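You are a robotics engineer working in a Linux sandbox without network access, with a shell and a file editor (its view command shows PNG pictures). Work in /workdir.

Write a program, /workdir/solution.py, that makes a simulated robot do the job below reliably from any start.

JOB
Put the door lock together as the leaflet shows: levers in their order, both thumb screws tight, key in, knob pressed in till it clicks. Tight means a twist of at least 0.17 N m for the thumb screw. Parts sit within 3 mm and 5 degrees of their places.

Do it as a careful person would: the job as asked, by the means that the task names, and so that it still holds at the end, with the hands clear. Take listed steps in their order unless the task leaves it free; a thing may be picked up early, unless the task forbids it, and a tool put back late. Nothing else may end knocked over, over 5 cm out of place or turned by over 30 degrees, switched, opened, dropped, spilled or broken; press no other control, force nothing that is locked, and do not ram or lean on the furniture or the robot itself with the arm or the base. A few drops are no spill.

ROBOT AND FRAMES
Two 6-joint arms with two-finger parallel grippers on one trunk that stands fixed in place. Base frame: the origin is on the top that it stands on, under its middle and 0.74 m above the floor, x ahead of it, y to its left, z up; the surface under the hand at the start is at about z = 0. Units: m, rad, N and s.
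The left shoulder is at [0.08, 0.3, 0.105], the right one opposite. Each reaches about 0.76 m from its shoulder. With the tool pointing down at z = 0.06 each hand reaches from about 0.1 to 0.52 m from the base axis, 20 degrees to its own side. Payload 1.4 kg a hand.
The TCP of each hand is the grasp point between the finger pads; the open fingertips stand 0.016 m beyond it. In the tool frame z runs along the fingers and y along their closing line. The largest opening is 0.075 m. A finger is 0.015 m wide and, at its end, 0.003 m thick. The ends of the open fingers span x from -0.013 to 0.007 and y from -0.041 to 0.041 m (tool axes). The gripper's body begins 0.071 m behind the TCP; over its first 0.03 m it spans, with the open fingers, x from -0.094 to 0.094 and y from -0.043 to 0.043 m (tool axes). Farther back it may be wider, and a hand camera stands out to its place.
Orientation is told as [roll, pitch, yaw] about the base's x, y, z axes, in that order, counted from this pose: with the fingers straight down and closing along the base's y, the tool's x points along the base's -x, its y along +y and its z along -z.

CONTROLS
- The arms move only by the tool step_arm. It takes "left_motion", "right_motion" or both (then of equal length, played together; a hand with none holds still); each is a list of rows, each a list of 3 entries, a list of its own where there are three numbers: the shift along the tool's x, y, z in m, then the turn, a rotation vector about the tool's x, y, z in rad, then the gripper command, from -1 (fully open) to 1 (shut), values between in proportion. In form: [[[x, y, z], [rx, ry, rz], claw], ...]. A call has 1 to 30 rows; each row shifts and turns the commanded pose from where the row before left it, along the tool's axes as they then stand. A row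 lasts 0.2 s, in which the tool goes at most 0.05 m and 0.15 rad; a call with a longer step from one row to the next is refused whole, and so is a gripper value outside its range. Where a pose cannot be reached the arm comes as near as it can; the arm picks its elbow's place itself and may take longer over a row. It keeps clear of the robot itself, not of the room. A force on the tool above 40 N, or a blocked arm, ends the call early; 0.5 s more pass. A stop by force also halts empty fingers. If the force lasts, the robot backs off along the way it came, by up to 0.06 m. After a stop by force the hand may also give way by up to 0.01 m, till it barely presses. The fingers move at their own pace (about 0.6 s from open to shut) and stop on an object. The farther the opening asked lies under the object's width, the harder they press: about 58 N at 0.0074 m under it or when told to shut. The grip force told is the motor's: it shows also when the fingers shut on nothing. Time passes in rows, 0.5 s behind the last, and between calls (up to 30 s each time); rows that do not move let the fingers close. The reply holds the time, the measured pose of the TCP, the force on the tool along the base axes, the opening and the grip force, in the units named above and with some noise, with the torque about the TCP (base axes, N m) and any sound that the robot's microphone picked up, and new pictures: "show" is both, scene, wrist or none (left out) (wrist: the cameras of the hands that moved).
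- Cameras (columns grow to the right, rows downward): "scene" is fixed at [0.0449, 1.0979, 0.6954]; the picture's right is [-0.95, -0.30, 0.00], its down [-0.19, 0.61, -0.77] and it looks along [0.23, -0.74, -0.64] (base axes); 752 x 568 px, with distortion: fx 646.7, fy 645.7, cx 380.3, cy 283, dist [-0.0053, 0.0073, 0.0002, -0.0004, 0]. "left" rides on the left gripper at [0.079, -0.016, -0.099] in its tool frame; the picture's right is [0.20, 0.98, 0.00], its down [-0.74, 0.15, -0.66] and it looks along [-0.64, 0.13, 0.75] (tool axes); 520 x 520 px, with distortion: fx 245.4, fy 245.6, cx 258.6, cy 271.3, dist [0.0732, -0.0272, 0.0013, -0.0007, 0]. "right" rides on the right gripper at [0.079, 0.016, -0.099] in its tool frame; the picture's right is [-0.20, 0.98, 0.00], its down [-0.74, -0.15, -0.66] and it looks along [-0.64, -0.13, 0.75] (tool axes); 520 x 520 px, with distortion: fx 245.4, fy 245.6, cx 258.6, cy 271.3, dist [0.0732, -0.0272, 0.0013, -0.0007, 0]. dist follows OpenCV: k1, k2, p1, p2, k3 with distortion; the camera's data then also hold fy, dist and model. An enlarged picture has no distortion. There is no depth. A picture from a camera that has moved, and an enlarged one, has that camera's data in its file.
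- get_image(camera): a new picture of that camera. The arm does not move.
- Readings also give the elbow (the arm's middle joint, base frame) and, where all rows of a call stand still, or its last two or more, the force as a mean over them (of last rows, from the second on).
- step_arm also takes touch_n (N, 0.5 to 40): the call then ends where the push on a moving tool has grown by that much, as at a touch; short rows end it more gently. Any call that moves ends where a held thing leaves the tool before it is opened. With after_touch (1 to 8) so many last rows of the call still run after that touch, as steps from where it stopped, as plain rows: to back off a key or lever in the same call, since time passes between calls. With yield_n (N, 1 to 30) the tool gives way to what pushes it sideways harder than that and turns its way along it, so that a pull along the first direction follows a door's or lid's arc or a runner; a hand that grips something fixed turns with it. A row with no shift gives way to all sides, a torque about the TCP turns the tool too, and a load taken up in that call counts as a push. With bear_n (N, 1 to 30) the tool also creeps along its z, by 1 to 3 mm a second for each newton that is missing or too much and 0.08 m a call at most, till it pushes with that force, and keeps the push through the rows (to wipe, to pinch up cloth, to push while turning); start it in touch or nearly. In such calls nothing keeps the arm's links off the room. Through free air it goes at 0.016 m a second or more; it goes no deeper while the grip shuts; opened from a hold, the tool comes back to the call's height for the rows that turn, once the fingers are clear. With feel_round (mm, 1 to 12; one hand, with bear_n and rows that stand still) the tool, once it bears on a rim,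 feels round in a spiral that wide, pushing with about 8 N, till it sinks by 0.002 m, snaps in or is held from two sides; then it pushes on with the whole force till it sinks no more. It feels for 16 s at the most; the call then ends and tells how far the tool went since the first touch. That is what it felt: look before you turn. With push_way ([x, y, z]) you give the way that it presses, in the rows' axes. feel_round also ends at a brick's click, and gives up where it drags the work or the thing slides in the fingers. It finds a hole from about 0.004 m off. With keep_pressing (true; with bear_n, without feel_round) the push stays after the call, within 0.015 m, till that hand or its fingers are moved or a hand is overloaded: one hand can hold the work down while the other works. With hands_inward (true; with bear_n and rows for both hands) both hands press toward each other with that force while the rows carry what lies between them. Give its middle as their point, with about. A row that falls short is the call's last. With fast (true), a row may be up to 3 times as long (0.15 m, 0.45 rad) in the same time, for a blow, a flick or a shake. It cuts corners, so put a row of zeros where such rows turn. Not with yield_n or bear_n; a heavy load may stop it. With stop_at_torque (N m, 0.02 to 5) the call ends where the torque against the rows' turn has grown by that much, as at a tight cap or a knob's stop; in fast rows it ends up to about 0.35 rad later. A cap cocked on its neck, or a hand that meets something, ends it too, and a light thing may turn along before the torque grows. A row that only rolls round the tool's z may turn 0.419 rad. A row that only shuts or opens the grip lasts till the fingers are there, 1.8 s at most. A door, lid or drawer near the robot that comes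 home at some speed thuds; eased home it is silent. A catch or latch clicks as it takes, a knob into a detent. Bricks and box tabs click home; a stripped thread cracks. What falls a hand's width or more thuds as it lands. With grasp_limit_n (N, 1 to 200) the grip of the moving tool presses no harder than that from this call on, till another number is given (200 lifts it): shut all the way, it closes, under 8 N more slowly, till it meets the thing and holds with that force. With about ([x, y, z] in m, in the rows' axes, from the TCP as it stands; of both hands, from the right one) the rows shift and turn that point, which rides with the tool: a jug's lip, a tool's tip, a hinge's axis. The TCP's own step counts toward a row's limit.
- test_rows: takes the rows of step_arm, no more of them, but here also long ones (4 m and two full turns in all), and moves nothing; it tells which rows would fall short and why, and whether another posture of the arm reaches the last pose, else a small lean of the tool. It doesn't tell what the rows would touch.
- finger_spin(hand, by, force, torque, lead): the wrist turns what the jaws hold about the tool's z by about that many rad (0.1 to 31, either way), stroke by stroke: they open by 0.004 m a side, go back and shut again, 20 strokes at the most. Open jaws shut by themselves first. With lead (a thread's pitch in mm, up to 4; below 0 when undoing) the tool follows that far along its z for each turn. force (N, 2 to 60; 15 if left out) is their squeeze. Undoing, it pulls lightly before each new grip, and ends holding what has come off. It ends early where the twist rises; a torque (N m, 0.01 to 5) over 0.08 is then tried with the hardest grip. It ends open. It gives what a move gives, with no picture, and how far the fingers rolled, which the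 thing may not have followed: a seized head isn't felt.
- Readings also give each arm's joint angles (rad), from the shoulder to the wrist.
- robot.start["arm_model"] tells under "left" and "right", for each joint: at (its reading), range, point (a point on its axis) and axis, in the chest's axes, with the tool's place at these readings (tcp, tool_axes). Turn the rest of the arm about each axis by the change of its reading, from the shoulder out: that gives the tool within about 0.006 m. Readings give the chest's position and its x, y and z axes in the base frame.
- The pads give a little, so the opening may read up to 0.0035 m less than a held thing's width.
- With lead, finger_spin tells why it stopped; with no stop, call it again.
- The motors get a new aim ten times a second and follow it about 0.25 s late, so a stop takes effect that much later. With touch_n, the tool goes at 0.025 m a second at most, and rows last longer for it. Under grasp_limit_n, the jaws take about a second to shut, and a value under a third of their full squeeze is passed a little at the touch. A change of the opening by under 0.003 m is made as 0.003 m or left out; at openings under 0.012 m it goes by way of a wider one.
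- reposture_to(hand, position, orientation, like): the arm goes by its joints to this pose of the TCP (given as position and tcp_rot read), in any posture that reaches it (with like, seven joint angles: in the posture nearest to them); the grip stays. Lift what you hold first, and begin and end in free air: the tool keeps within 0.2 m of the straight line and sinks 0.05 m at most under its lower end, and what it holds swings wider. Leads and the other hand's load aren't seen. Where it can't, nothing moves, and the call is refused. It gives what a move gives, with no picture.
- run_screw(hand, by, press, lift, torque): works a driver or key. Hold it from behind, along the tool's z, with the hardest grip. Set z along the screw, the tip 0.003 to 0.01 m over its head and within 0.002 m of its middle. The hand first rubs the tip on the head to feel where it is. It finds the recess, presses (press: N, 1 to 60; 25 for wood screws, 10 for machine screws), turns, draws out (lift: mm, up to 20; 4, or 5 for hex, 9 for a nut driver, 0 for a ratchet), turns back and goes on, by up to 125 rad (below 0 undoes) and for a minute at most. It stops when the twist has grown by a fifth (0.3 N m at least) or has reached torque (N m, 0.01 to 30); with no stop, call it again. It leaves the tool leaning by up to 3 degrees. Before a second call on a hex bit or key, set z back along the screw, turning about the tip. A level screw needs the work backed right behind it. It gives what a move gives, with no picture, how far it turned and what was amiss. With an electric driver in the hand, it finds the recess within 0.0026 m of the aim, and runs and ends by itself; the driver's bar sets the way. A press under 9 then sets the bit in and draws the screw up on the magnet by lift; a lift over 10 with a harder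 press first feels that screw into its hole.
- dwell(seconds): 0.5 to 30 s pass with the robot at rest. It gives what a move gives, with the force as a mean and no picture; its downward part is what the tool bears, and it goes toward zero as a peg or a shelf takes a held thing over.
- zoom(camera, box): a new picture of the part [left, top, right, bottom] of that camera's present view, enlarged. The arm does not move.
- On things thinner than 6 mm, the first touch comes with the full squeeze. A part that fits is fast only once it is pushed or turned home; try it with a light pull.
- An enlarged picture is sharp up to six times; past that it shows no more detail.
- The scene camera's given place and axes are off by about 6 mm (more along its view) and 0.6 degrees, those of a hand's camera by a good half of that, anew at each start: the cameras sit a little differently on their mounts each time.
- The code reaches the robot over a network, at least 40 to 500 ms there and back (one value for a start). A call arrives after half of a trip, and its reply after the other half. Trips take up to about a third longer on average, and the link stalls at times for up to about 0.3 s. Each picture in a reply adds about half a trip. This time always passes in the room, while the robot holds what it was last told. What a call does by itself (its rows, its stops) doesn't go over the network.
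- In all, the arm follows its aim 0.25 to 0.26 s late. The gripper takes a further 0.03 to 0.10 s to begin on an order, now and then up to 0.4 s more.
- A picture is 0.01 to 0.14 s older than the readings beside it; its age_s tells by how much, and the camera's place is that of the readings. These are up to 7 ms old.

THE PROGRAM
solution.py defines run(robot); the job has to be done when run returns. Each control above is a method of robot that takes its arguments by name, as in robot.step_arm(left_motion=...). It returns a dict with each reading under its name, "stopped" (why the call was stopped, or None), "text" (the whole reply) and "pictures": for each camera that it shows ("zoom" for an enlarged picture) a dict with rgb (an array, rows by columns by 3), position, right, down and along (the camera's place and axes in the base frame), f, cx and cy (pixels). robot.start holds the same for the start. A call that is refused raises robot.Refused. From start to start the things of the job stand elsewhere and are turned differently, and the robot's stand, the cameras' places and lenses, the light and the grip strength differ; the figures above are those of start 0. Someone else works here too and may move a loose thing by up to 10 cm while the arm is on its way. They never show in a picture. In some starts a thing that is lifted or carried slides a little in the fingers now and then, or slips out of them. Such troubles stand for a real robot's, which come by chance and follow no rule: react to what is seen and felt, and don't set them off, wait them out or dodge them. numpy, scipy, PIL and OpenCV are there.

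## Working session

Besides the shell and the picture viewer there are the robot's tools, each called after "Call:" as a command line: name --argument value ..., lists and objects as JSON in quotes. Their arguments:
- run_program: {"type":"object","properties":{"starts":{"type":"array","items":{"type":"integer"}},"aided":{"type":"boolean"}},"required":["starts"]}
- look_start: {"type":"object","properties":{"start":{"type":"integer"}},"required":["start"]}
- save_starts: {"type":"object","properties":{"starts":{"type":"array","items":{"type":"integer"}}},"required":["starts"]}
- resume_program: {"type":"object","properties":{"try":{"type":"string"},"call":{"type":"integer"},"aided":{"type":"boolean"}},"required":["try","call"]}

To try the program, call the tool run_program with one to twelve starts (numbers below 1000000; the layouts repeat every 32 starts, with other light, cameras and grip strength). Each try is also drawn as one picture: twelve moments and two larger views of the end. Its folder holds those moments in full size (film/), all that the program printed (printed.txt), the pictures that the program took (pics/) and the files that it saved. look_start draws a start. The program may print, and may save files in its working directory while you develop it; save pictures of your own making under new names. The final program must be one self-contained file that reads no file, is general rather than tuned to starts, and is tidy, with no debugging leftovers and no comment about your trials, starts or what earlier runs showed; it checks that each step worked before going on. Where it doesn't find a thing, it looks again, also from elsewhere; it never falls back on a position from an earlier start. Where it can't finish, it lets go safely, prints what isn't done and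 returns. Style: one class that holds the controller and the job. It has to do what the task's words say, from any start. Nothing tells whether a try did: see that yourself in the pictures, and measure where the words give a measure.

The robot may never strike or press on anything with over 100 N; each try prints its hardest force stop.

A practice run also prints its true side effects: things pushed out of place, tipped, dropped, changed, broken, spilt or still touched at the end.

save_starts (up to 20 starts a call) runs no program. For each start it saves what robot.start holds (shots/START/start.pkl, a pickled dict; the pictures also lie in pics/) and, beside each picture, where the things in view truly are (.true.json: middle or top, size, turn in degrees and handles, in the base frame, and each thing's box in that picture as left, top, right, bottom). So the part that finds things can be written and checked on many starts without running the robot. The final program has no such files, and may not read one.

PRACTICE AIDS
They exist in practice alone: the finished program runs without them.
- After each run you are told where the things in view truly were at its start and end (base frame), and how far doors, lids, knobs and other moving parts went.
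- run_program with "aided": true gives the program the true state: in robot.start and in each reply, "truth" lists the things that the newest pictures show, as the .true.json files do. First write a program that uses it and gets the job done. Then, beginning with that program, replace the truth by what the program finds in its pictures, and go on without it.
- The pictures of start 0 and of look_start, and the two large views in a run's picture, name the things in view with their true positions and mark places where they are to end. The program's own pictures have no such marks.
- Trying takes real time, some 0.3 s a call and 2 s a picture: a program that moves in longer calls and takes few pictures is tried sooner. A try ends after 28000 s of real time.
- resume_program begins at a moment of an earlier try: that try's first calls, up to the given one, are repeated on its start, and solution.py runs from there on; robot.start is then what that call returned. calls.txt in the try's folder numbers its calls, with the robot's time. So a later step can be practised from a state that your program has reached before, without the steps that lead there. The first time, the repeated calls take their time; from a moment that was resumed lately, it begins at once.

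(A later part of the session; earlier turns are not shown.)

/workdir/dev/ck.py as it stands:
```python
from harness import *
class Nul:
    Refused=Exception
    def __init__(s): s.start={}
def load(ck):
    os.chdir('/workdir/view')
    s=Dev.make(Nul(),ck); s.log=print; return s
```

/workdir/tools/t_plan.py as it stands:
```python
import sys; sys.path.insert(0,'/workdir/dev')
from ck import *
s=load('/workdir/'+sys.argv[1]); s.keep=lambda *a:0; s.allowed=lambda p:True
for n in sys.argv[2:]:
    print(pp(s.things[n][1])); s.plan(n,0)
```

```bash
cd /workdir && cat src/p5_see.py
```

```text
    # ------------------------------------------------------------ looking

    def look(self, point, radius):
        """An enlarged picture of the hand camera round a point."""
        seen = carry(inv(self.tool() @ self.lens()), point)
        lens = self.robot.start['pictures']['left']
        size, slope = np.array(lens['rgb'].shape[1::-1]), seen[:2] / max(seen[2], 0.02)
        bend = 1 + min(slope @ slope, 1.5) * lens['dist'][0]
        half = np.clip(lens['f'] * radius / max(seen[2], 0.02), size.min() / 12, size.min() / 2)
        centre = np.clip((lens['cx'], lens['cy']) + lens['f'] * slope * bend, half, size - half)
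        box = np.round(np.r_[centre - half, centre + half]).astype(int).tolist()
        view = make_view(self.robot.zoom(camera='left', box=box)['pictures']['zoom'])
        self.q = view.q = self.solve(view.pose @ inv(self.mount), self.q, self.chain, margin=-0.1)[0]
        view.pose = self.tool() @ self.lens()
        return view

    def overlook(self, point):
        """An enlarged picture of the scene camera round a point on the lock, its pose corrected by the lock; or None."""
        whole, first = make_view(self.robot.start['pictures']['scene']), self.scene is None
        whole.pose = self.stand @ whole.pose if first else self.scene
        half = np.array(whole.rgb.shape[1::-1]) / (8 if first else 12)
        box = np.round(np.tile(project(whole, point)[0], 2) + np.r_[-half, half]).astype(int).tolist()
        view = make_view(self.robot.zoom(camera='scene', box=box)['pictures']['zoom'])
        view.pose, view.tool = whole.pose @ inv(pose_of(self.robot.start['pictures']['scene'])) @ view.pose, self.tool()
        marks = joined(self.fixed + self.lock()[1:] if first else self.lock(), self.case.middle, 0.2)
        fit = self.track(view, marks, np.eye(4), *((12, 2) if first else (1, 0.2)), self.apart_from(view, marks))
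        if fit.score < 0.35:
            return None
        self.scene, view.pose = inv(fit.pose) @ whole.pose, inv(fit.pose) @ view.pose
        return self.overlook(point) if first else view

    def hand_in(self, view):
        """The fingers and the gripper's body as things (shape, pose) in a view."""
        tool = view.pose @ inv(self.lens()) if view.tool is None else view.tool
        return [(finger, tool @ pose(side * self.gap / 2 * Y)) for finger, side in zip(self.fingers, (1, -1))] + [(self.body, tool)]

    def in_the_way(self, view, *skip):
        """What may hide a part in a view. The board and what is flat on it are left out."""
        hand, things = self.hand_in(view), [thing for thing in self.known(*skip) if thing[0].high[2] > 8 * MM or thing[0].core is not None]
        if self.held and self.held.name not in skip:
            things.append((self.held.shape, hand[-1][1] @ self.held.grip))
        return hand + things

    def apart_from(self, view, marks):
        return [thing for thing in self.in_the_way(view) if not any(thing is mark for mark in marks.members)]

    def lock(self):
        """The case and, once it is on, the cover."""
        return self.fixed[:1] + [self.things[name] for name in self.seated if name == 'cover']

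    def track(self, view, shape, expected, shift, angle, others):
        """The best fit of a shape near an expected pose, with doubts in mm and degrees."""
        middle, prior = carry(expected, shape.middle), spread(shift, angle)
        ray = unit(middle - view.pose[:3, 3])
        steps = (0, -1, 1, -2, 2)[:1 + 2 * min(int(np.max(angle) * DEG * shape.size / 0.004), 2)]
        depths = (0, -1, 1)[:1 + 2 * (np.max(shift) > 3)]
        guesses = [nudged(expected, np.r_[ray * d * np.max(shift) * MM, ray * a * np.max(angle) * DEG], middle)
                   for a in steps for d in depths]
        starts = [expected] + [place for _, place in slide(view, shape, guesses, 2.5 * np.max(shift) * MM, others)[:3]]
        fits = [refine(view, shape, place, prior, others, (5, 3, 1.5), expected, 600) for place in starts]
        return refine(view, shape, max(fits, key=lambda fit: fit.score).pose, prior, others, (1.5, 1, 0.7), expected)

    def see_fingers(self):
        """Learn from the open fingers how the camera truly sits on the hand."""
        view = self.look(self.tool()[:3, 3], 0.06)
        view.pose = self.mount
        both = joined([(finger, pose(side * self.gap / 2 * Y)) for finger, side in zip(self.fingers, (1, -1))], 0 * Z, 0.1)
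        starts = pose(3 * MM * np.vstack([0 * X, np.eye(3), -np.eye(3)]))
        fit = max((refine(view, both, start, spread(4, 0.3), (), (6, 4, 2, 1, 0.7), np.eye(4)) for start in starts),
                  key=lambda fit: fit.score)
        if fit.score > 0.45:
            doubt = np.linalg.inv(spread(0.4, 0.3))
            shift = np.eye(6)
            shift[:3, 3:] = np.cross(np.eye(3), self.mount[:3, 3]).T
            self.flaws[5] = twist_to(self.mount, inv(fit.pose) @ self.mount, self.mount[:3, 3])
            self.mount_seen = self.flaws[5].copy(), np.linalg.inv(shift @ doubt @ shift.T)
        return fit.score > 0.45

    def anchor(self, view, shift=2.5, angle=1):
        """Correct the view's pose and the arm's model by the case and the board, where enough of them is in sight."""
        pivot = ground(view, np.array(view.rgb.shape[1::-1]) / 2)
        marks = joined(self.fixed + self.lock()[1:], pivot, 0.2)
        others = self.apart_from(view, marks)
        fit = self.track(view, marks, np.eye(4), shift, angle, others)
        if fit.score < 0.4 or fit.count < 300:
            return False
        fit = refine(view, marks, fit.pose, spread(20, 5), others, (1, 0.7))
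        seen = inv(fit.pose) @ view.pose
        rates = self.jacobian(*self.arm(view.q)[1:], pivot)
        doubt = 6 * np.linalg.inv(fit.info) + 0.0008 ** 2 * rates @ rates.T + np.linalg.inv(spread(0.15, 0.04))
        self.sightings.append((view.q, self.way, seen, pivot, np.linalg.inv(np.linalg.cholesky(doubt))))
        self.local = np.eye(4)
        self.calibrate()
        view.pose = self.tool() @ self.lens()
        fit = refine(view, marks, view.pose @ inv(seen), spread(0.7, 0.2), self.apart_from(view, marks), (1, 0.7), np.eye(4))
        self.local = inv(fit.pose)
        view.pose = self.local @ view.pose
        return True

    def vantages(self, point, reach, slopes, skip=(), aim=(27, 0)):
        """Joint angles, clear of everything, from which the camera sees a point so far up and aside; their slopes."""
        ways = [(h, s, r) for s in slopes for h in range(0, 360, 30 if s else 360) for r in range(0, 360, 30)]
        frames = Rotation.from_euler('ZXZ', np.array(ways) + (0, 180, 0), degrees=True).as_matrix()
        cameras = pose(point - reach * frames[:, :, 2], frames @ turn(-np.array([*aim, 0]) * DEG))
        q, reached = self.solve(cameras @ inv(self.lens()), margin=0.08)
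        things = [thing for thing in self.known(*skip) + self.bounds if thing[0].high[2] > 0]
        aside = norm((np.linspace(point, cameras[:, :3, 3], 9)[:5] - carry(self.stand, self.points[0]))[..., :2])
        reached &= aside.min(0) >= np.minimum(0.085, aside[0])  # the shoulder hides nothing
        reached &= [ok and in_sight(point[None] + 8 * MM * Z, eye, things)[0] for ok, eye in zip(reached, cameras[:, :3, 3])]
        reached &= self.elbow_room(q) > 0.025
        if reached.any():
            reached[reached] = self.clearance(q[reached], max(self.gap, self.opening), most=0.02) > 0.015
        return q[reached], np.array(ways)[reached, 1]

    def view_of(self, point, reach, radius, slope=28, unlike=(), skip=()):
        """Move to where the camera sees a point at about this slope, from another side than before, and look."""
        best = np.inf, None
        for stretch, aim, extra in ((1, (27, 0), 0), (0.8, (27, 0), 0.7), (1.25, (27, 0), 0.7), (1, (20, 28), 1.5), (1, (20, -28), 1.5),
                                    (0.62, (27, 0), 2.5), (1.5, (27, 0), 2.5), (1.3, (15, 30), 2.5), (1.3, (15, -30), 2.5)):
            q, slopes = self.vantages(point, reach * stretch, (0, 15, 28, 40, 52), skip, aim) if best[0] > extra + 1.5 else ((), ())
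            if len(q):
                cost = 0.6 * norm((q - self.q) * (1, 1, 1, 1, 1, 0.4)) + ((slopes - slope) / 18) ** 2 + extra
                ways = unit((self.arm(q)[0] @ self.lens())[:, :3, 3] - point)
                for before in unlike:
                    cost += 4 * np.exp(-(norm(ways - unit(before.pose[:3, 3] - point)) / 0.5) ** 2)
                best = min(best, (cost.min(), q[cost.argmin()]), key=lambda each: each[0])
        return self.look(point, radius) if best[1] is not None and self.travel(best[1]) else None

    # ------------------------------------------------------------ finding the lock and its parts

    def case_in(self, view):
        """The pose of the case in a view, tried from the darkest places on; or None."""
        rows, columns = np.mgrid[40:view.rgb.shape[0]:55, 40:view.rgb.shape[1]:55].reshape(2, -1)
        hand, spots = self.hand_in(view), ground(view, np.c_[columns, rows], 0.015)
        dark = cv2.blur(view.rgb.max(2), (41, 41))[rows, columns] + 255.0 * ~in_sight(spots, view.pose[:3, 3], hand)
        for _ in range(6):
            spot = spots[dark.argmin()]
            dark[norm(spots - spot) < 0.07] += 255
            guesses = lying_about(self.case, [np.eye(3)], 1, spot * (1, 1, 0))[0][::2]
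            fits = [refine(view, self.case, place, spread(20, 4), hand, (8, 6, 4, 3, 2, 1), most=800)
                    for _, place in slide(view, self.case, guesses, 0.07, hand, shrink=6, level=True)[:5]]
            fit = max(fits, key=lambda each: each.score)
            if fit.score > 0.47 and fit.share > 0.8 and fit.count > 150:
                return fit.pose
        return None

    def find_lock(self):
        """Find the case, take it for the frame of reference and learn the arm's flaws from several sights of it."""
        for out, heading, reach in ((0.3, -10, 0.3), (0.3, -10, 0.36), (0.3, -40, 0.3), (0.3, 20, 0.3), (0.4, -10, 0.3), (0.3, 50, 0.3)):
            view = self.view_of(self.points[0] * (1, 1, 0) + out * turn(Z * heading * DEG)[:, 0], reach, 0.2, 0)
            place = view and self.case_in(view)
            if place is not None:
                break
        else:
            raise Stuck('the lock case was not found')
        level = pose(place[:3, 3] * (1, 1, 0), turn(Z * np.arctan2(place[1, 0], place[0, 0])))
        self.stand = inv(level) @ self.stand
        self.fixed = [(shape, np.eye(4)) for shape in [self.case] + board_shapes()]
        self.foot = self.stand @ pose(self.points[0] * (1, 1, 0))
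        self.bounds = [(block(-42, 42, -42, 42, 0, 140), self.foot), (block(-38, 38, -102, 102, 0, 22), self.foot),
                       (block(-490, 55, -10, 200, -5, 300), LEAFLET)]  # the shoulder, its plate and wherever the leaflet may stand
        fingers, view.pose = self.see_fingers(), inv(place) @ view.pose
        self.anchor(view)
        for reach, slopes in ((0.25, (0, 20)), (0.38, (50,)), (0.36, (35, 50)), (0.25, (20, 35)), (0.42, (50,)), (0.3, (20, 35, 50))):
            q = self.vantages(self.case.middle, reach, slopes)[0]
            if len(q):
                apart = [norm((q - before) * (2, 1, 1, 1, 1, 0.5)) for before in [self.q] + [each[0] for each in self.sightings]]
                self.travel(q[np.min(apart, 0).argmax()])
                fingers = fingers or self.see_fingers()
                self.anchor(self.look(self.case.middle, 0.13), 8, 2.5)
        if len(self.sightings) < 3:
            raise Stuck('the lock case could not be seen well')

    def leaflet_in(self, view):
        """The pose of the leaflet's corner in a view, or None. Of like fits the outermost counts, not a printed line."""
        sheet, others = block(-420, 0, 0, 0.3, 0, 297), self.hand_in(view) + self.fixed
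        starts = [slide(view, sheet, [pose(x * X) @ LEAFLET], 0.012, others, level=True)[0][1] for x in np.arange(-0.06, 0.06, 0.012)]
        fits = [refine(view, sheet, start, spread((9, 9, 0.5), (1, 0.3, 1.5)), others) for start in starts]
        return max((fit.pose for fit in fits if fit.score > max(0.62, 0.85 * max(each.score for each in fits)) and fit.info[0, 0] > 4e6),
                   key=lambda place: place[0, 3], default=None)

    def find_leaflet(self):
        """Narrow down the room that is left to the leaflet."""
        views = []
        for _ in range(3):
            view = self.view_of(LEAFLET[:3, 3] * (1, 1, 0) - 0.03 * Y, 0.32, 0.2, 10, views)
            if view:
                views.append(view)
                self.anchor(view, 4, 1)
                place = self.leaflet_in(view)
                if place is not None:
                    self.bounds[-1] = block(-440, 10, -5, 200, -5, 300), place
                    return

    def remainder(self, view, *skip):
        """A view with all blanked out that the hand and the known things account for."""
        eye, size = view.pose[:3, 3], view.rgb.shape[:2]
        scale = px_per_mm(view, ground(view, np.array(size[::-1]) / 2))
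        grid = ground(view, np.mgrid[1:size[0]:4, 1:size[1]:4][::-1].reshape(2, -1).T, 0.002)
        solid = [thing for thing in self.in_the_way(view, *skip) if not any(thing is mark for mark in self.fixed)]
        free = in_sight(grid, eye, solid + self.bounds) & (unit(eye - grid)[:, 2] > 0.4) & (norm(grid - self.foot[:3, 3]) < REACH)
        free &= (np.abs(carry(inv(self.stand), grid)[:, :2] - FIELD.mean(0)) < np.ptp(FIELD, axis=0) / 2).all(1)
        mask = cv2.resize(free.reshape(len(range(1, size[0], 4)), -1).astype(np.uint8), size[::-1])
        edges = outline(joined(self.fixed, 0 * Z, 1), np.eye(4), eye, solid)[0]
        return altered(blanked(view, cv2.erode(mask, disc(3 * scale + 5)), edges, 1.6 * scale + 2), scale=scale)

    @staticmethod
    def cluster_at(view, spot):
        """The points of the cluster of sharp edges at a spot in a remainder, or None. Mere lines do not count."""
        strong, blobs = sharp(view), []
        labels = ndimage.label(cv2.dilate(strong, disc(7 * view.scale)))[0] * strong
        for label in np.flatnonzero(np.bincount(labels.ravel())[1:] > 50 * view.scale) + 1:
            tensors = view.tensor[labels == label]
            xx, xy, yy = (tensors / (tensors[:, :1] + tensors[:, 2:])).mean(0)
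            points = ground(view, np.argwhere(labels == label)[:, ::-1], spot[2])
            if np.hypot(xx - yy, 2 * xy) < 0.9 and norm(points - spot).min() < 0.035:
                blobs.append(points[norm(points - spot) < 0.16])
        return min(blobs, key=lambda points: (norm(points - spot).min() + 0.012) / len(points) ** 0.5, default=None)

    def judge(self, view, name, place, prior, widths):
        """Fit a part to a view (widths in mm); its merit tells how well the edges of both account for each other."""
        shape = self.parts[name].shape
        scale = px_per_mm(view, carry(place, shape.middle))
        fit = refine(view, shape, place, prior, view.others, np.maximum(scale * np.array(widths), 0.7))
        fit.merit = fit.bulk = 0.0
        if fit.count and len(view.sharp):
            near = cKDTree(project(view, carry(fit.pose, shape.skin[::1 + len(shape.skin) // 400]))[0]).query(view.sharp)[0] < 7 * scale
            met = cKDTree(project(view, fit.points)[0]).query(view.sharp)[0] < scale + 2
            shown = min(fit.share, fit.count * 0.8 * MM / shape.size)
            fit.merit, fit.bulk = fit.score * (shown * (met & near).sum() / (near.sum() + 3)) ** 0.5, met.sum() / scale
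        return fit

    def triangulate(self, views, name, place):
        """Fit a part to each of some views in turn, each fit being what the next one expects."""
        part, fits = self.parts[name], []
        prior, shape = spread((8, 8, 5), 9, part.sway), part.shape
        for view, widths in zip([*views, views[0]], [(2.5, 1.3, 0.6)] + [(3, 1.6, 0.8, 0.4, 0.25)] * (len(views) - 1) + [(1.3, 0.6, 0.25)]):
            fits.append(self.judge(view, name, place, prior, widths))
            place, prior = fits[-1].pose, loosened(fits[-1].info, spread(0.7, 0.3, part.sway))
        top = carry(place, 0.8 * shape.high * Z)
        at_home = any(norm(top - carry(home, 0.8 * shape.high * Z)) < 0.008 for home in part.homes)
        if at_home:  # its rest holds its foot, and hides much of it
            foot = part.homes[0][:3, 3]
            place = pose(foot, turn(np.cross(place[:3, 2], unit(top - foot))) @ place[:3, :3])
        room = self.room(carry(place, shape.skin) + 3 * MM * Z, self.missing() + [name])
        afloat, sunk, merits = max(room.min() - 5.5 * MM, 0), np.mean(room <= 0), np.array([fit.merit for fit in fits[1:]])
        merit = (merits.mean() + merits.min()) / 2 * np.exp(-afloat / 0.012) * (1 - sunk) * (1 + 0.35 * at_home)
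        hues = [hue_at(view, shape, place, view.others) for view in views] if part.hue and merit > 0.2 else []
        merit *= max((0.7 + 0.3 * np.exp(-((hue - part.hue) / 14) ** 2) for hue in hues if hue is not None), default=1)
        return NS(name=name, pose=place, merit=merit, worth=merit * sum(fit.bulk for fit in fits[1:]) ** 0.2, fits=fits[1:])

    def identify(self, views, spot):
        """Fits of the loose parts to what some views show round a spot, the best first."""
        screws = sorted((name for name in self.parts if 'screw' in name), key=lambda name: self.merits.get(name, 0))
        names = [name for name in self.parts if self.merits.get(name, 0) < 1 and name != screws[1]]
        plain, found = [self.remainder(view, *self.missing()) for view in views], []
        shown = {name: [coiled(view, spot) for view in plain] if name == 'spring' else plain for name in names}
        for view in {id(view): view for each in shown.values() for view in each}.values():
            view.others, view.sharp = self.in_the_way(view, *self.missing()), np.argwhere(sharp(view))[::5, ::-1]
        for k, view in enumerate(plain):
            points = self.cluster_at(view, spot)
            if points is None:
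                continue
            middle, span = (points.min(0) + points.max(0)) / 2, norm(np.ptp(points, axis=0))
            spots = [np.r_[middle[:2], level] for level in self.levels(middle)]
            for name in names:
                part, turns = self.parts[name], shown[name][k:] + shown[name][:k]
                many = 10 if part.shape.size < 0.05 and name != 'spring' else 2
                reach, shrink = min(abs(span - 0.9 * part.shape.size) / 2 + 0.014, 0.07), int(np.clip(2.6 * view.scale, 3, 8))
                starts = [place for at in spots if span > 0.4 * part.shape.size for guesses in lying_about(part.shape, part.rests, part.fold, at)
                          for _, place in slide(turns[0], part.shape, guesses, reach, turns[0].others, shrink, level=True)[:many]]
                starts += [home for home in part.homes if norm(home[:2, 3] - spot[:2]) < 0.07]
                prior = spread((10, 10, 4), 9, part.sway)
                found += [(self.judge(turns[0], name, start, prior, (3.5, 2, 1, 0.5)), name, turns) for start in starts]
        found.sort(key=lambda each: -each[0].merit * each[0].bulk ** 0.2)
        fits = sorted((self.triangulate(turns, name, fit.pose) for fit, name, turns in found[:14]), key=lambda fit: -fit.worth)
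        return self.polish(fits, shown) if fits else fits

    def polish(self, fits, shown):
        """Try the best fits turned about and jostled, as long as they leave room for doubt."""
        for trial, about in enumerate([2 * Z, Z, -Z, 2 * X, 2 * Y] + [0 * Z] * 24):
            if not 0.08 < fits[0].merit < 0.5 + 0.1 * (trial < 11):
                break
            best = fits[min(trial % 3 // 2 * (trial > 4), len(fits) - 1)]
            part, turns = self.parts[best.name], shown[best.name][::(-1) ** trial]
            jolts = self.chance.normal(size=(6, 6)) * np.minimum((0, 0, 0.004, 0.2, 0.2, 0.003 / part.shape.size), part.sway)
            place = nudged(best.pose, np.r_[0 * Z, best.pose[:3, :3] @ about * np.pi / 2], carry(best.pose, part.shape.middle))
            guesses = nudged(place, jolts * (not about.any()), carry(place, part.shape.middle))
            start = slide(turns[0], part.shape, guesses, 0.01, turns[0].others, 4, level=True)[0][1]
            fits = sorted(fits + [self.triangulate(turns, best.name, start)], key=lambda fit: -fit.worth)
        return fits

    def levels(self, spot):
        """The heights of the surfaces round a spot."""
        heights, around = np.arange(46, -13, -1) * MM, spot * (1, 1, 0) + 0.008 * np.array([X, Y, -X, -Y])
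        tops = heights[(self.room(around[:, None] + np.outer(heights - MM / 2, Z), self.missing()) <= 0).argmax(1)]
        return np.unique(np.r_[tops, min(tops.min(), 0)])

    def busy_spots(self, views):
        """Points on the table, and how densely edges of more than one direction that nothing accounts for lie round each."""
        spots = carry(self.stand, np.mgrid[FIELD[0, 0]:FIELD[1, 0]:0.005, FIELD[0, 1]:FIELD[1, 1]:0.005, 0.02:0.021].reshape(3, -1).T)
        total, count = np.zeros(len(spots)), 0.5
        for view in views:
            rest, pixels = self.remainder(view), project(view, spots)[0]
            edges = rest.tensor * (sharp(rest) / (rest.tensor[..., 0] + rest.tensor[..., 2] + 1))[..., None].astype(np.float32)
            xx, xy, yy = cv2.GaussianBlur(edges, (0, 0), 9 * rest.scale).transpose(2, 0, 1) * rest.scale
            seen = in_picture(rest, pixels)
            x, y = np.round(pixels[seen]).astype(int).T
            total[seen] += (xx + yy - np.hypot(xx - yy, 2 * xy))[y, x]
            count = count + seen
        return spots, total / count

    def missing(self):
        """The parts whose place is not surely known."""
        return [name for name, part in self.parts.items() if self.merits.get(name, 0) < part.sure]

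    def examine(self, spot):
        """Look at a spot from two sides and note the parts that lie there."""
        views, radius = [], 0.125
        for _ in range(2):
            view = self.view_of(spot, 0.24, 0.15, unlike=views)
            if view is None:
                continue
            self.anchor(view)
            if not views:
                points = self.cluster_at(self.remainder(view, *self.missing()), spot)
                if points is None:
                    continue
                spot, radius = (points.min(0) + points.max(0)) / 2, np.clip(norm(np.ptp(points, axis=0)) / 2 + 0.035, 0.06, 0.125)
            views.append(self.look(spot, radius))
        while views and self.missing():
            fits = self.identify(views, spot)
            if not fits or not self.believe(fits[0]):
                return
            if distance(self.parts[fits[0].name].shape, carry(inv(fits[0].pose), spot[None]), 0.02)[0] < 0.02:
                return

    def believe(self, fit):
        """Note a fit if it is better than what is known of that part and of that place. Tells whether it was."""
        part = self.parts[fit.name]
        middle = carry(fit.pose, part.shape.middle)
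        rivals = [name for name, (shape, place) in self.things.items() if name == fit.name or norm(carry(place, shape.middle) - middle) < 0.008]
        if fit.merit <= max([part.clear] + [self.merits[name] for name in rivals]):
            return False
        for name in rivals:
            self.forget(name)
        self.note(fit.name, fit.pose, fit.merit)
        return True

    def search(self, centres, tries):
        """Look down on these places, then closely at the busiest spots, till no part is missing or so many were in vain."""
        views = []
        for centre in centres:
            view = self.view_of(np.array([*centre[:2], 0]), 0.32, 0.2, 0)
            if view:
                self.anchor(view, 4, 1)
                views.append(view)
        spots, heat = self.busy_spots(views)
        for home in [home for name in self.missing() for home in self.parts[name].homes[:1]]:
            heat[norm((spots - home[:3, 3])[:, :2]).argmin()] += 0.15
        while self.missing() and tries and heat.max() > 0.01:
            spot, before = spots[heat.argmax()], dict(self.merits)
            self.examine(spot)
            tries -= self.merits == before
            heat[norm(spots - spot) < 0.03] = 0
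            for shape, place in (self.things[name] for name in self.merits if self.merits[name] != before.get(name)):
                heat *= distance(shape, carry(inv(place), spots), 0.04) ** 3 / 0.04 ** 3
        return not self.missing()

    def find_parts(self, near=None):
        """Find the parts that are missing: near a place if one is given, then all over the table."""
        around = [] if near is None else [near + 0.1 * turn(Z * a * DEG)[:, 0] for a in (45, 135, 225, 315)]
        if not (around and (self.search([near], 2) or self.search(around, 4))):
            for xs, ys in (((0.22, 0.01, -0.2, -0.41), (-0.14, 0.1)), ((-0.45, -0.3, -0.1, 0.12, 0.3), (0.2, -0.02, -0.2))):
                self.search([(x, y) for i, x in enumerate(xs) for y in ys[::(-1) ** i]], 9)
                if len(self.things) == len(self.parts):
                    break
        self.merits, self.floor = {name: max(merit, self.parts[name].sure) for name, merit in self.merits.items()}, TABLE

    def note(self, name, place, merit=1.0):
        self.things[name], self.merits[name] = (self.parts[name].shape, place), merit

    def forget(self, name):
        self.things.pop(name, None)
        self.merits.pop(name, None)
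```

```bash
cd /workdir && for r in 036_start65 036_start69 035_start81; do grep checkpoint runs/$r/log.txt | cut -c1-130; done; for r in 035_start81 035_start94; do python tools/t_plan.py runs/$r/ck_cover.pkl "first screw" "second screw" 2>&1 | tail -4 | cut -c1-170; done
```

```text
== checkpoint lock call 14 t 38 real 36 {'step': 22, 'zoom': 5}
== checkpoint found call 108 t 312 real 492 {'step': 248, 'zoom': 74}
== checkpoint latch bolt call 196 t 431 real 755 {'step': 456, 'zoom': 109, 'test': 13}
== checkpoint follower call 278 t 533 real 1026 {'step': 682, 'zoom': 143, 'test': 13}
== checkpoint spring call 328 t 610 real 1182 {'step': 807, 'zoom': 162, 'test': 13}
== checkpoint dead bolt call 437 t 782 real 1558 {'step': 1127, 'zoom': 201, 'test': 13}
== checkpoint brass lever call 485 t 845 real 1709 {'step': 1256, 'zoom': 219, 'test': 13}
== checkpoint copper lever call 572 t 950 real 2067 {'step': 1563, 'zoom': 261, 'test': 13}
== checkpoint blue lever call 617 t 1012 real 2184 {'step': 1655, 'zoom': 280, 'test': 13}
== checkpoint cover call 670 t 1094 real 2359 {'step': 1806, 'zoom': 300, 'test': 13}
== checkpoint first screw call 717 t 1162 real 2500 {'step': 1923, 'zoom': 318, 'test': 13}
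== checkpoint second screw call 764 t 1232 real 2633 {'step': 2033, 'zoom': 334, 'test': 13}
== checkpoint tight first screw call 848 t 1516 real 3320 {'step': 2717, 'zoom': 336, 'test': 13}
== checkpoint tight second screw call 926 t 1779 real 3945 {'step': 3336, 'zoom': 340, 'test': 13}
== checkpoint key call 987 t 1854 real 4111 {'step': 3481, 'zoom': 357, 'test': 13, 'repo': 1}
== checkpoint knob call 1501 t 2464 real 6052 {'step': 5137, 'zoom': 577, 'test': 13, 'repo': 2}
== checkpoint lock call 12 t 34 real 33 {'step': 21, 'zoom': 6}
== checkpoint found call 97 t 314 real 499 {'step': 245, 'zoom': 79}
== checkpoint latch bolt call 157 t 425 real 713 {'step': 425, 'zoom': 107}
== checkpoint follower call 215 t 516 real 924 {'step': 595, 'zoom': 140}
== checkpoint spring call 261 t 597 real 1114 {'step': 743, 'zoom': 168}
== checkpoint dead bolt call 314 t 679 real 1299 {'step': 896, 'zoom': 194}
== checkpoint brass lever call 367 t 759 real 1509 {'step': 1068, 'zoom': 225}
== checkpoint copper lever call 418 t 840 real 1714 {'step': 1239, 'zoom': 252}
== checkpoint blue lever call 463 t 910 real 1873 {'step': 1368, 'zoom': 277}
== checkpoint cover call 552 t 1049 real 2276 {'step': 1706, 'zoom': 330}
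== checkpoint first screw call 682 t 1228 real 2908 {'step': 2243, 'zoom': 411}
== checkpoint second screw call 734 t 1318 real 3080 {'step': 2390, 'zoom': 429}
== checkpoint tight first screw call 817 t 1609 real 3918 {'step': 3224, 'zoom': 432}
== checkpoint tight second screw call 895 t 1885 real 4595 {'step': 3899, 'zoom': 433}
== checkpoint key call 951 t 1966 real 4738 {'step': 4017, 'zoom': 452, 'repo': 1}
== checkpoint knob call 1055 t 2148 real 5029 {'step': 4238, 'zoom': 503, 'repo': 1}
== checkpoint lock call 12 t 35 real 32 {'step': 22, 'zoom': 6}
== checkpoint found call 144 t 470 real 537 {'step': 260, 'zoom': 89, 'test': 3}
== checkpoint latch bolt call 195 t 572 real 659 {'step': 359, 'zoom': 108, 'test': 3}
== checkpoint follower call 240 t 656 real 764 {'step': 440, 'zoom': 126, 'test': 3}
== checkpoint spring call 293 t 758 real 891 {'step': 536, 'zoom': 146, 'test': 3}
== checkpoint dead bolt call 342 t 850 real 1003 {'step': 622, 'zoom': 167, 'test': 3}
== checkpoint brass lever call 397 t 949 real 1137 {'step': 729, 'zoom': 189, 'test': 3}
== checkpoint copper lever call 440 t 1027 real 1241 {'step': 813, 'zoom': 205, 'test': 3}
== checkpoint blue lever call 488 t 1118 real 1348 {'step': 896, 'zoom': 221, 'test': 3}
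== checkpoint cover call 565 t 1271 real 1569 {'step': 1070, 'zoom': 255, 'test': 3}
== checkpoint refound call 605 t 1367 real 1673 {'step': 1146, 'zoom': 269, 'test': 3}
== checkpoint first screw call 672 t 1488 real 1891 {'step': 1291, 'zoom': 330, 'test': 3}
== checkpoint second screw call 719 t 1579 real 2023 {'step': 1391, 'zoom': 350, 'test': 8}
== checkpoint tight first screw call 802 t 1888 real 2651 {'step': 2015, 'zoom': 351, 'test': 8}
== checkpoint tight second screw call 879 t 2179 real 3268 {'step': 2629, 'zoom': 353, 'test': 8}
== checkpoint key call 940 t 2287 real 3488 {'step': 2813, 'zoom': 384, 'test': 8}
== checkpoint knob call 1044 t 2498 real 3916 {'step': 3141, 'zoom': 461, 'test': 8}
[ -52.1  164.7    0.2    5.4 -124.8  -95.6]
PLAN first screw 0 STAGE at [-56.5 176.7   7.3] tip [ 3.2  0.  20.4] w 22.7+6 lean 24/36 goal [-259.  -44.   13.  110.   30. -110.] 2s
[   4.8 -124.2    0.1    0.1    1.2  169.4]
PLAN second screw 0 final at [   4.9 -123.8   30.1] tip [ 0.  0. 14.] w 22.7+14 lean 1/0 goal [52.  2. 19.  0.  0.  0.] 3s
[-227.7 -180.2    1.    57.5   82.8  -78.3]
PLAN first screw 0 final at [-225.6 -206.6    9.4] tip [-2.8  0.  15.2] w 22.7+14 lean 45/45 goal [ -58.   -2.   19.   -0.   -0. -135.] 1s
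[-115.  -179.3  -11.7   -0.3    0.1   99.5]
PLAN second screw 0 final at [-116.9 -178.7   18.2] tip [ 0.6  0.  14. ] w 22.7+14 lean 9/9 goal [52.  2. 19.  0.  0.  0.] 2s
```

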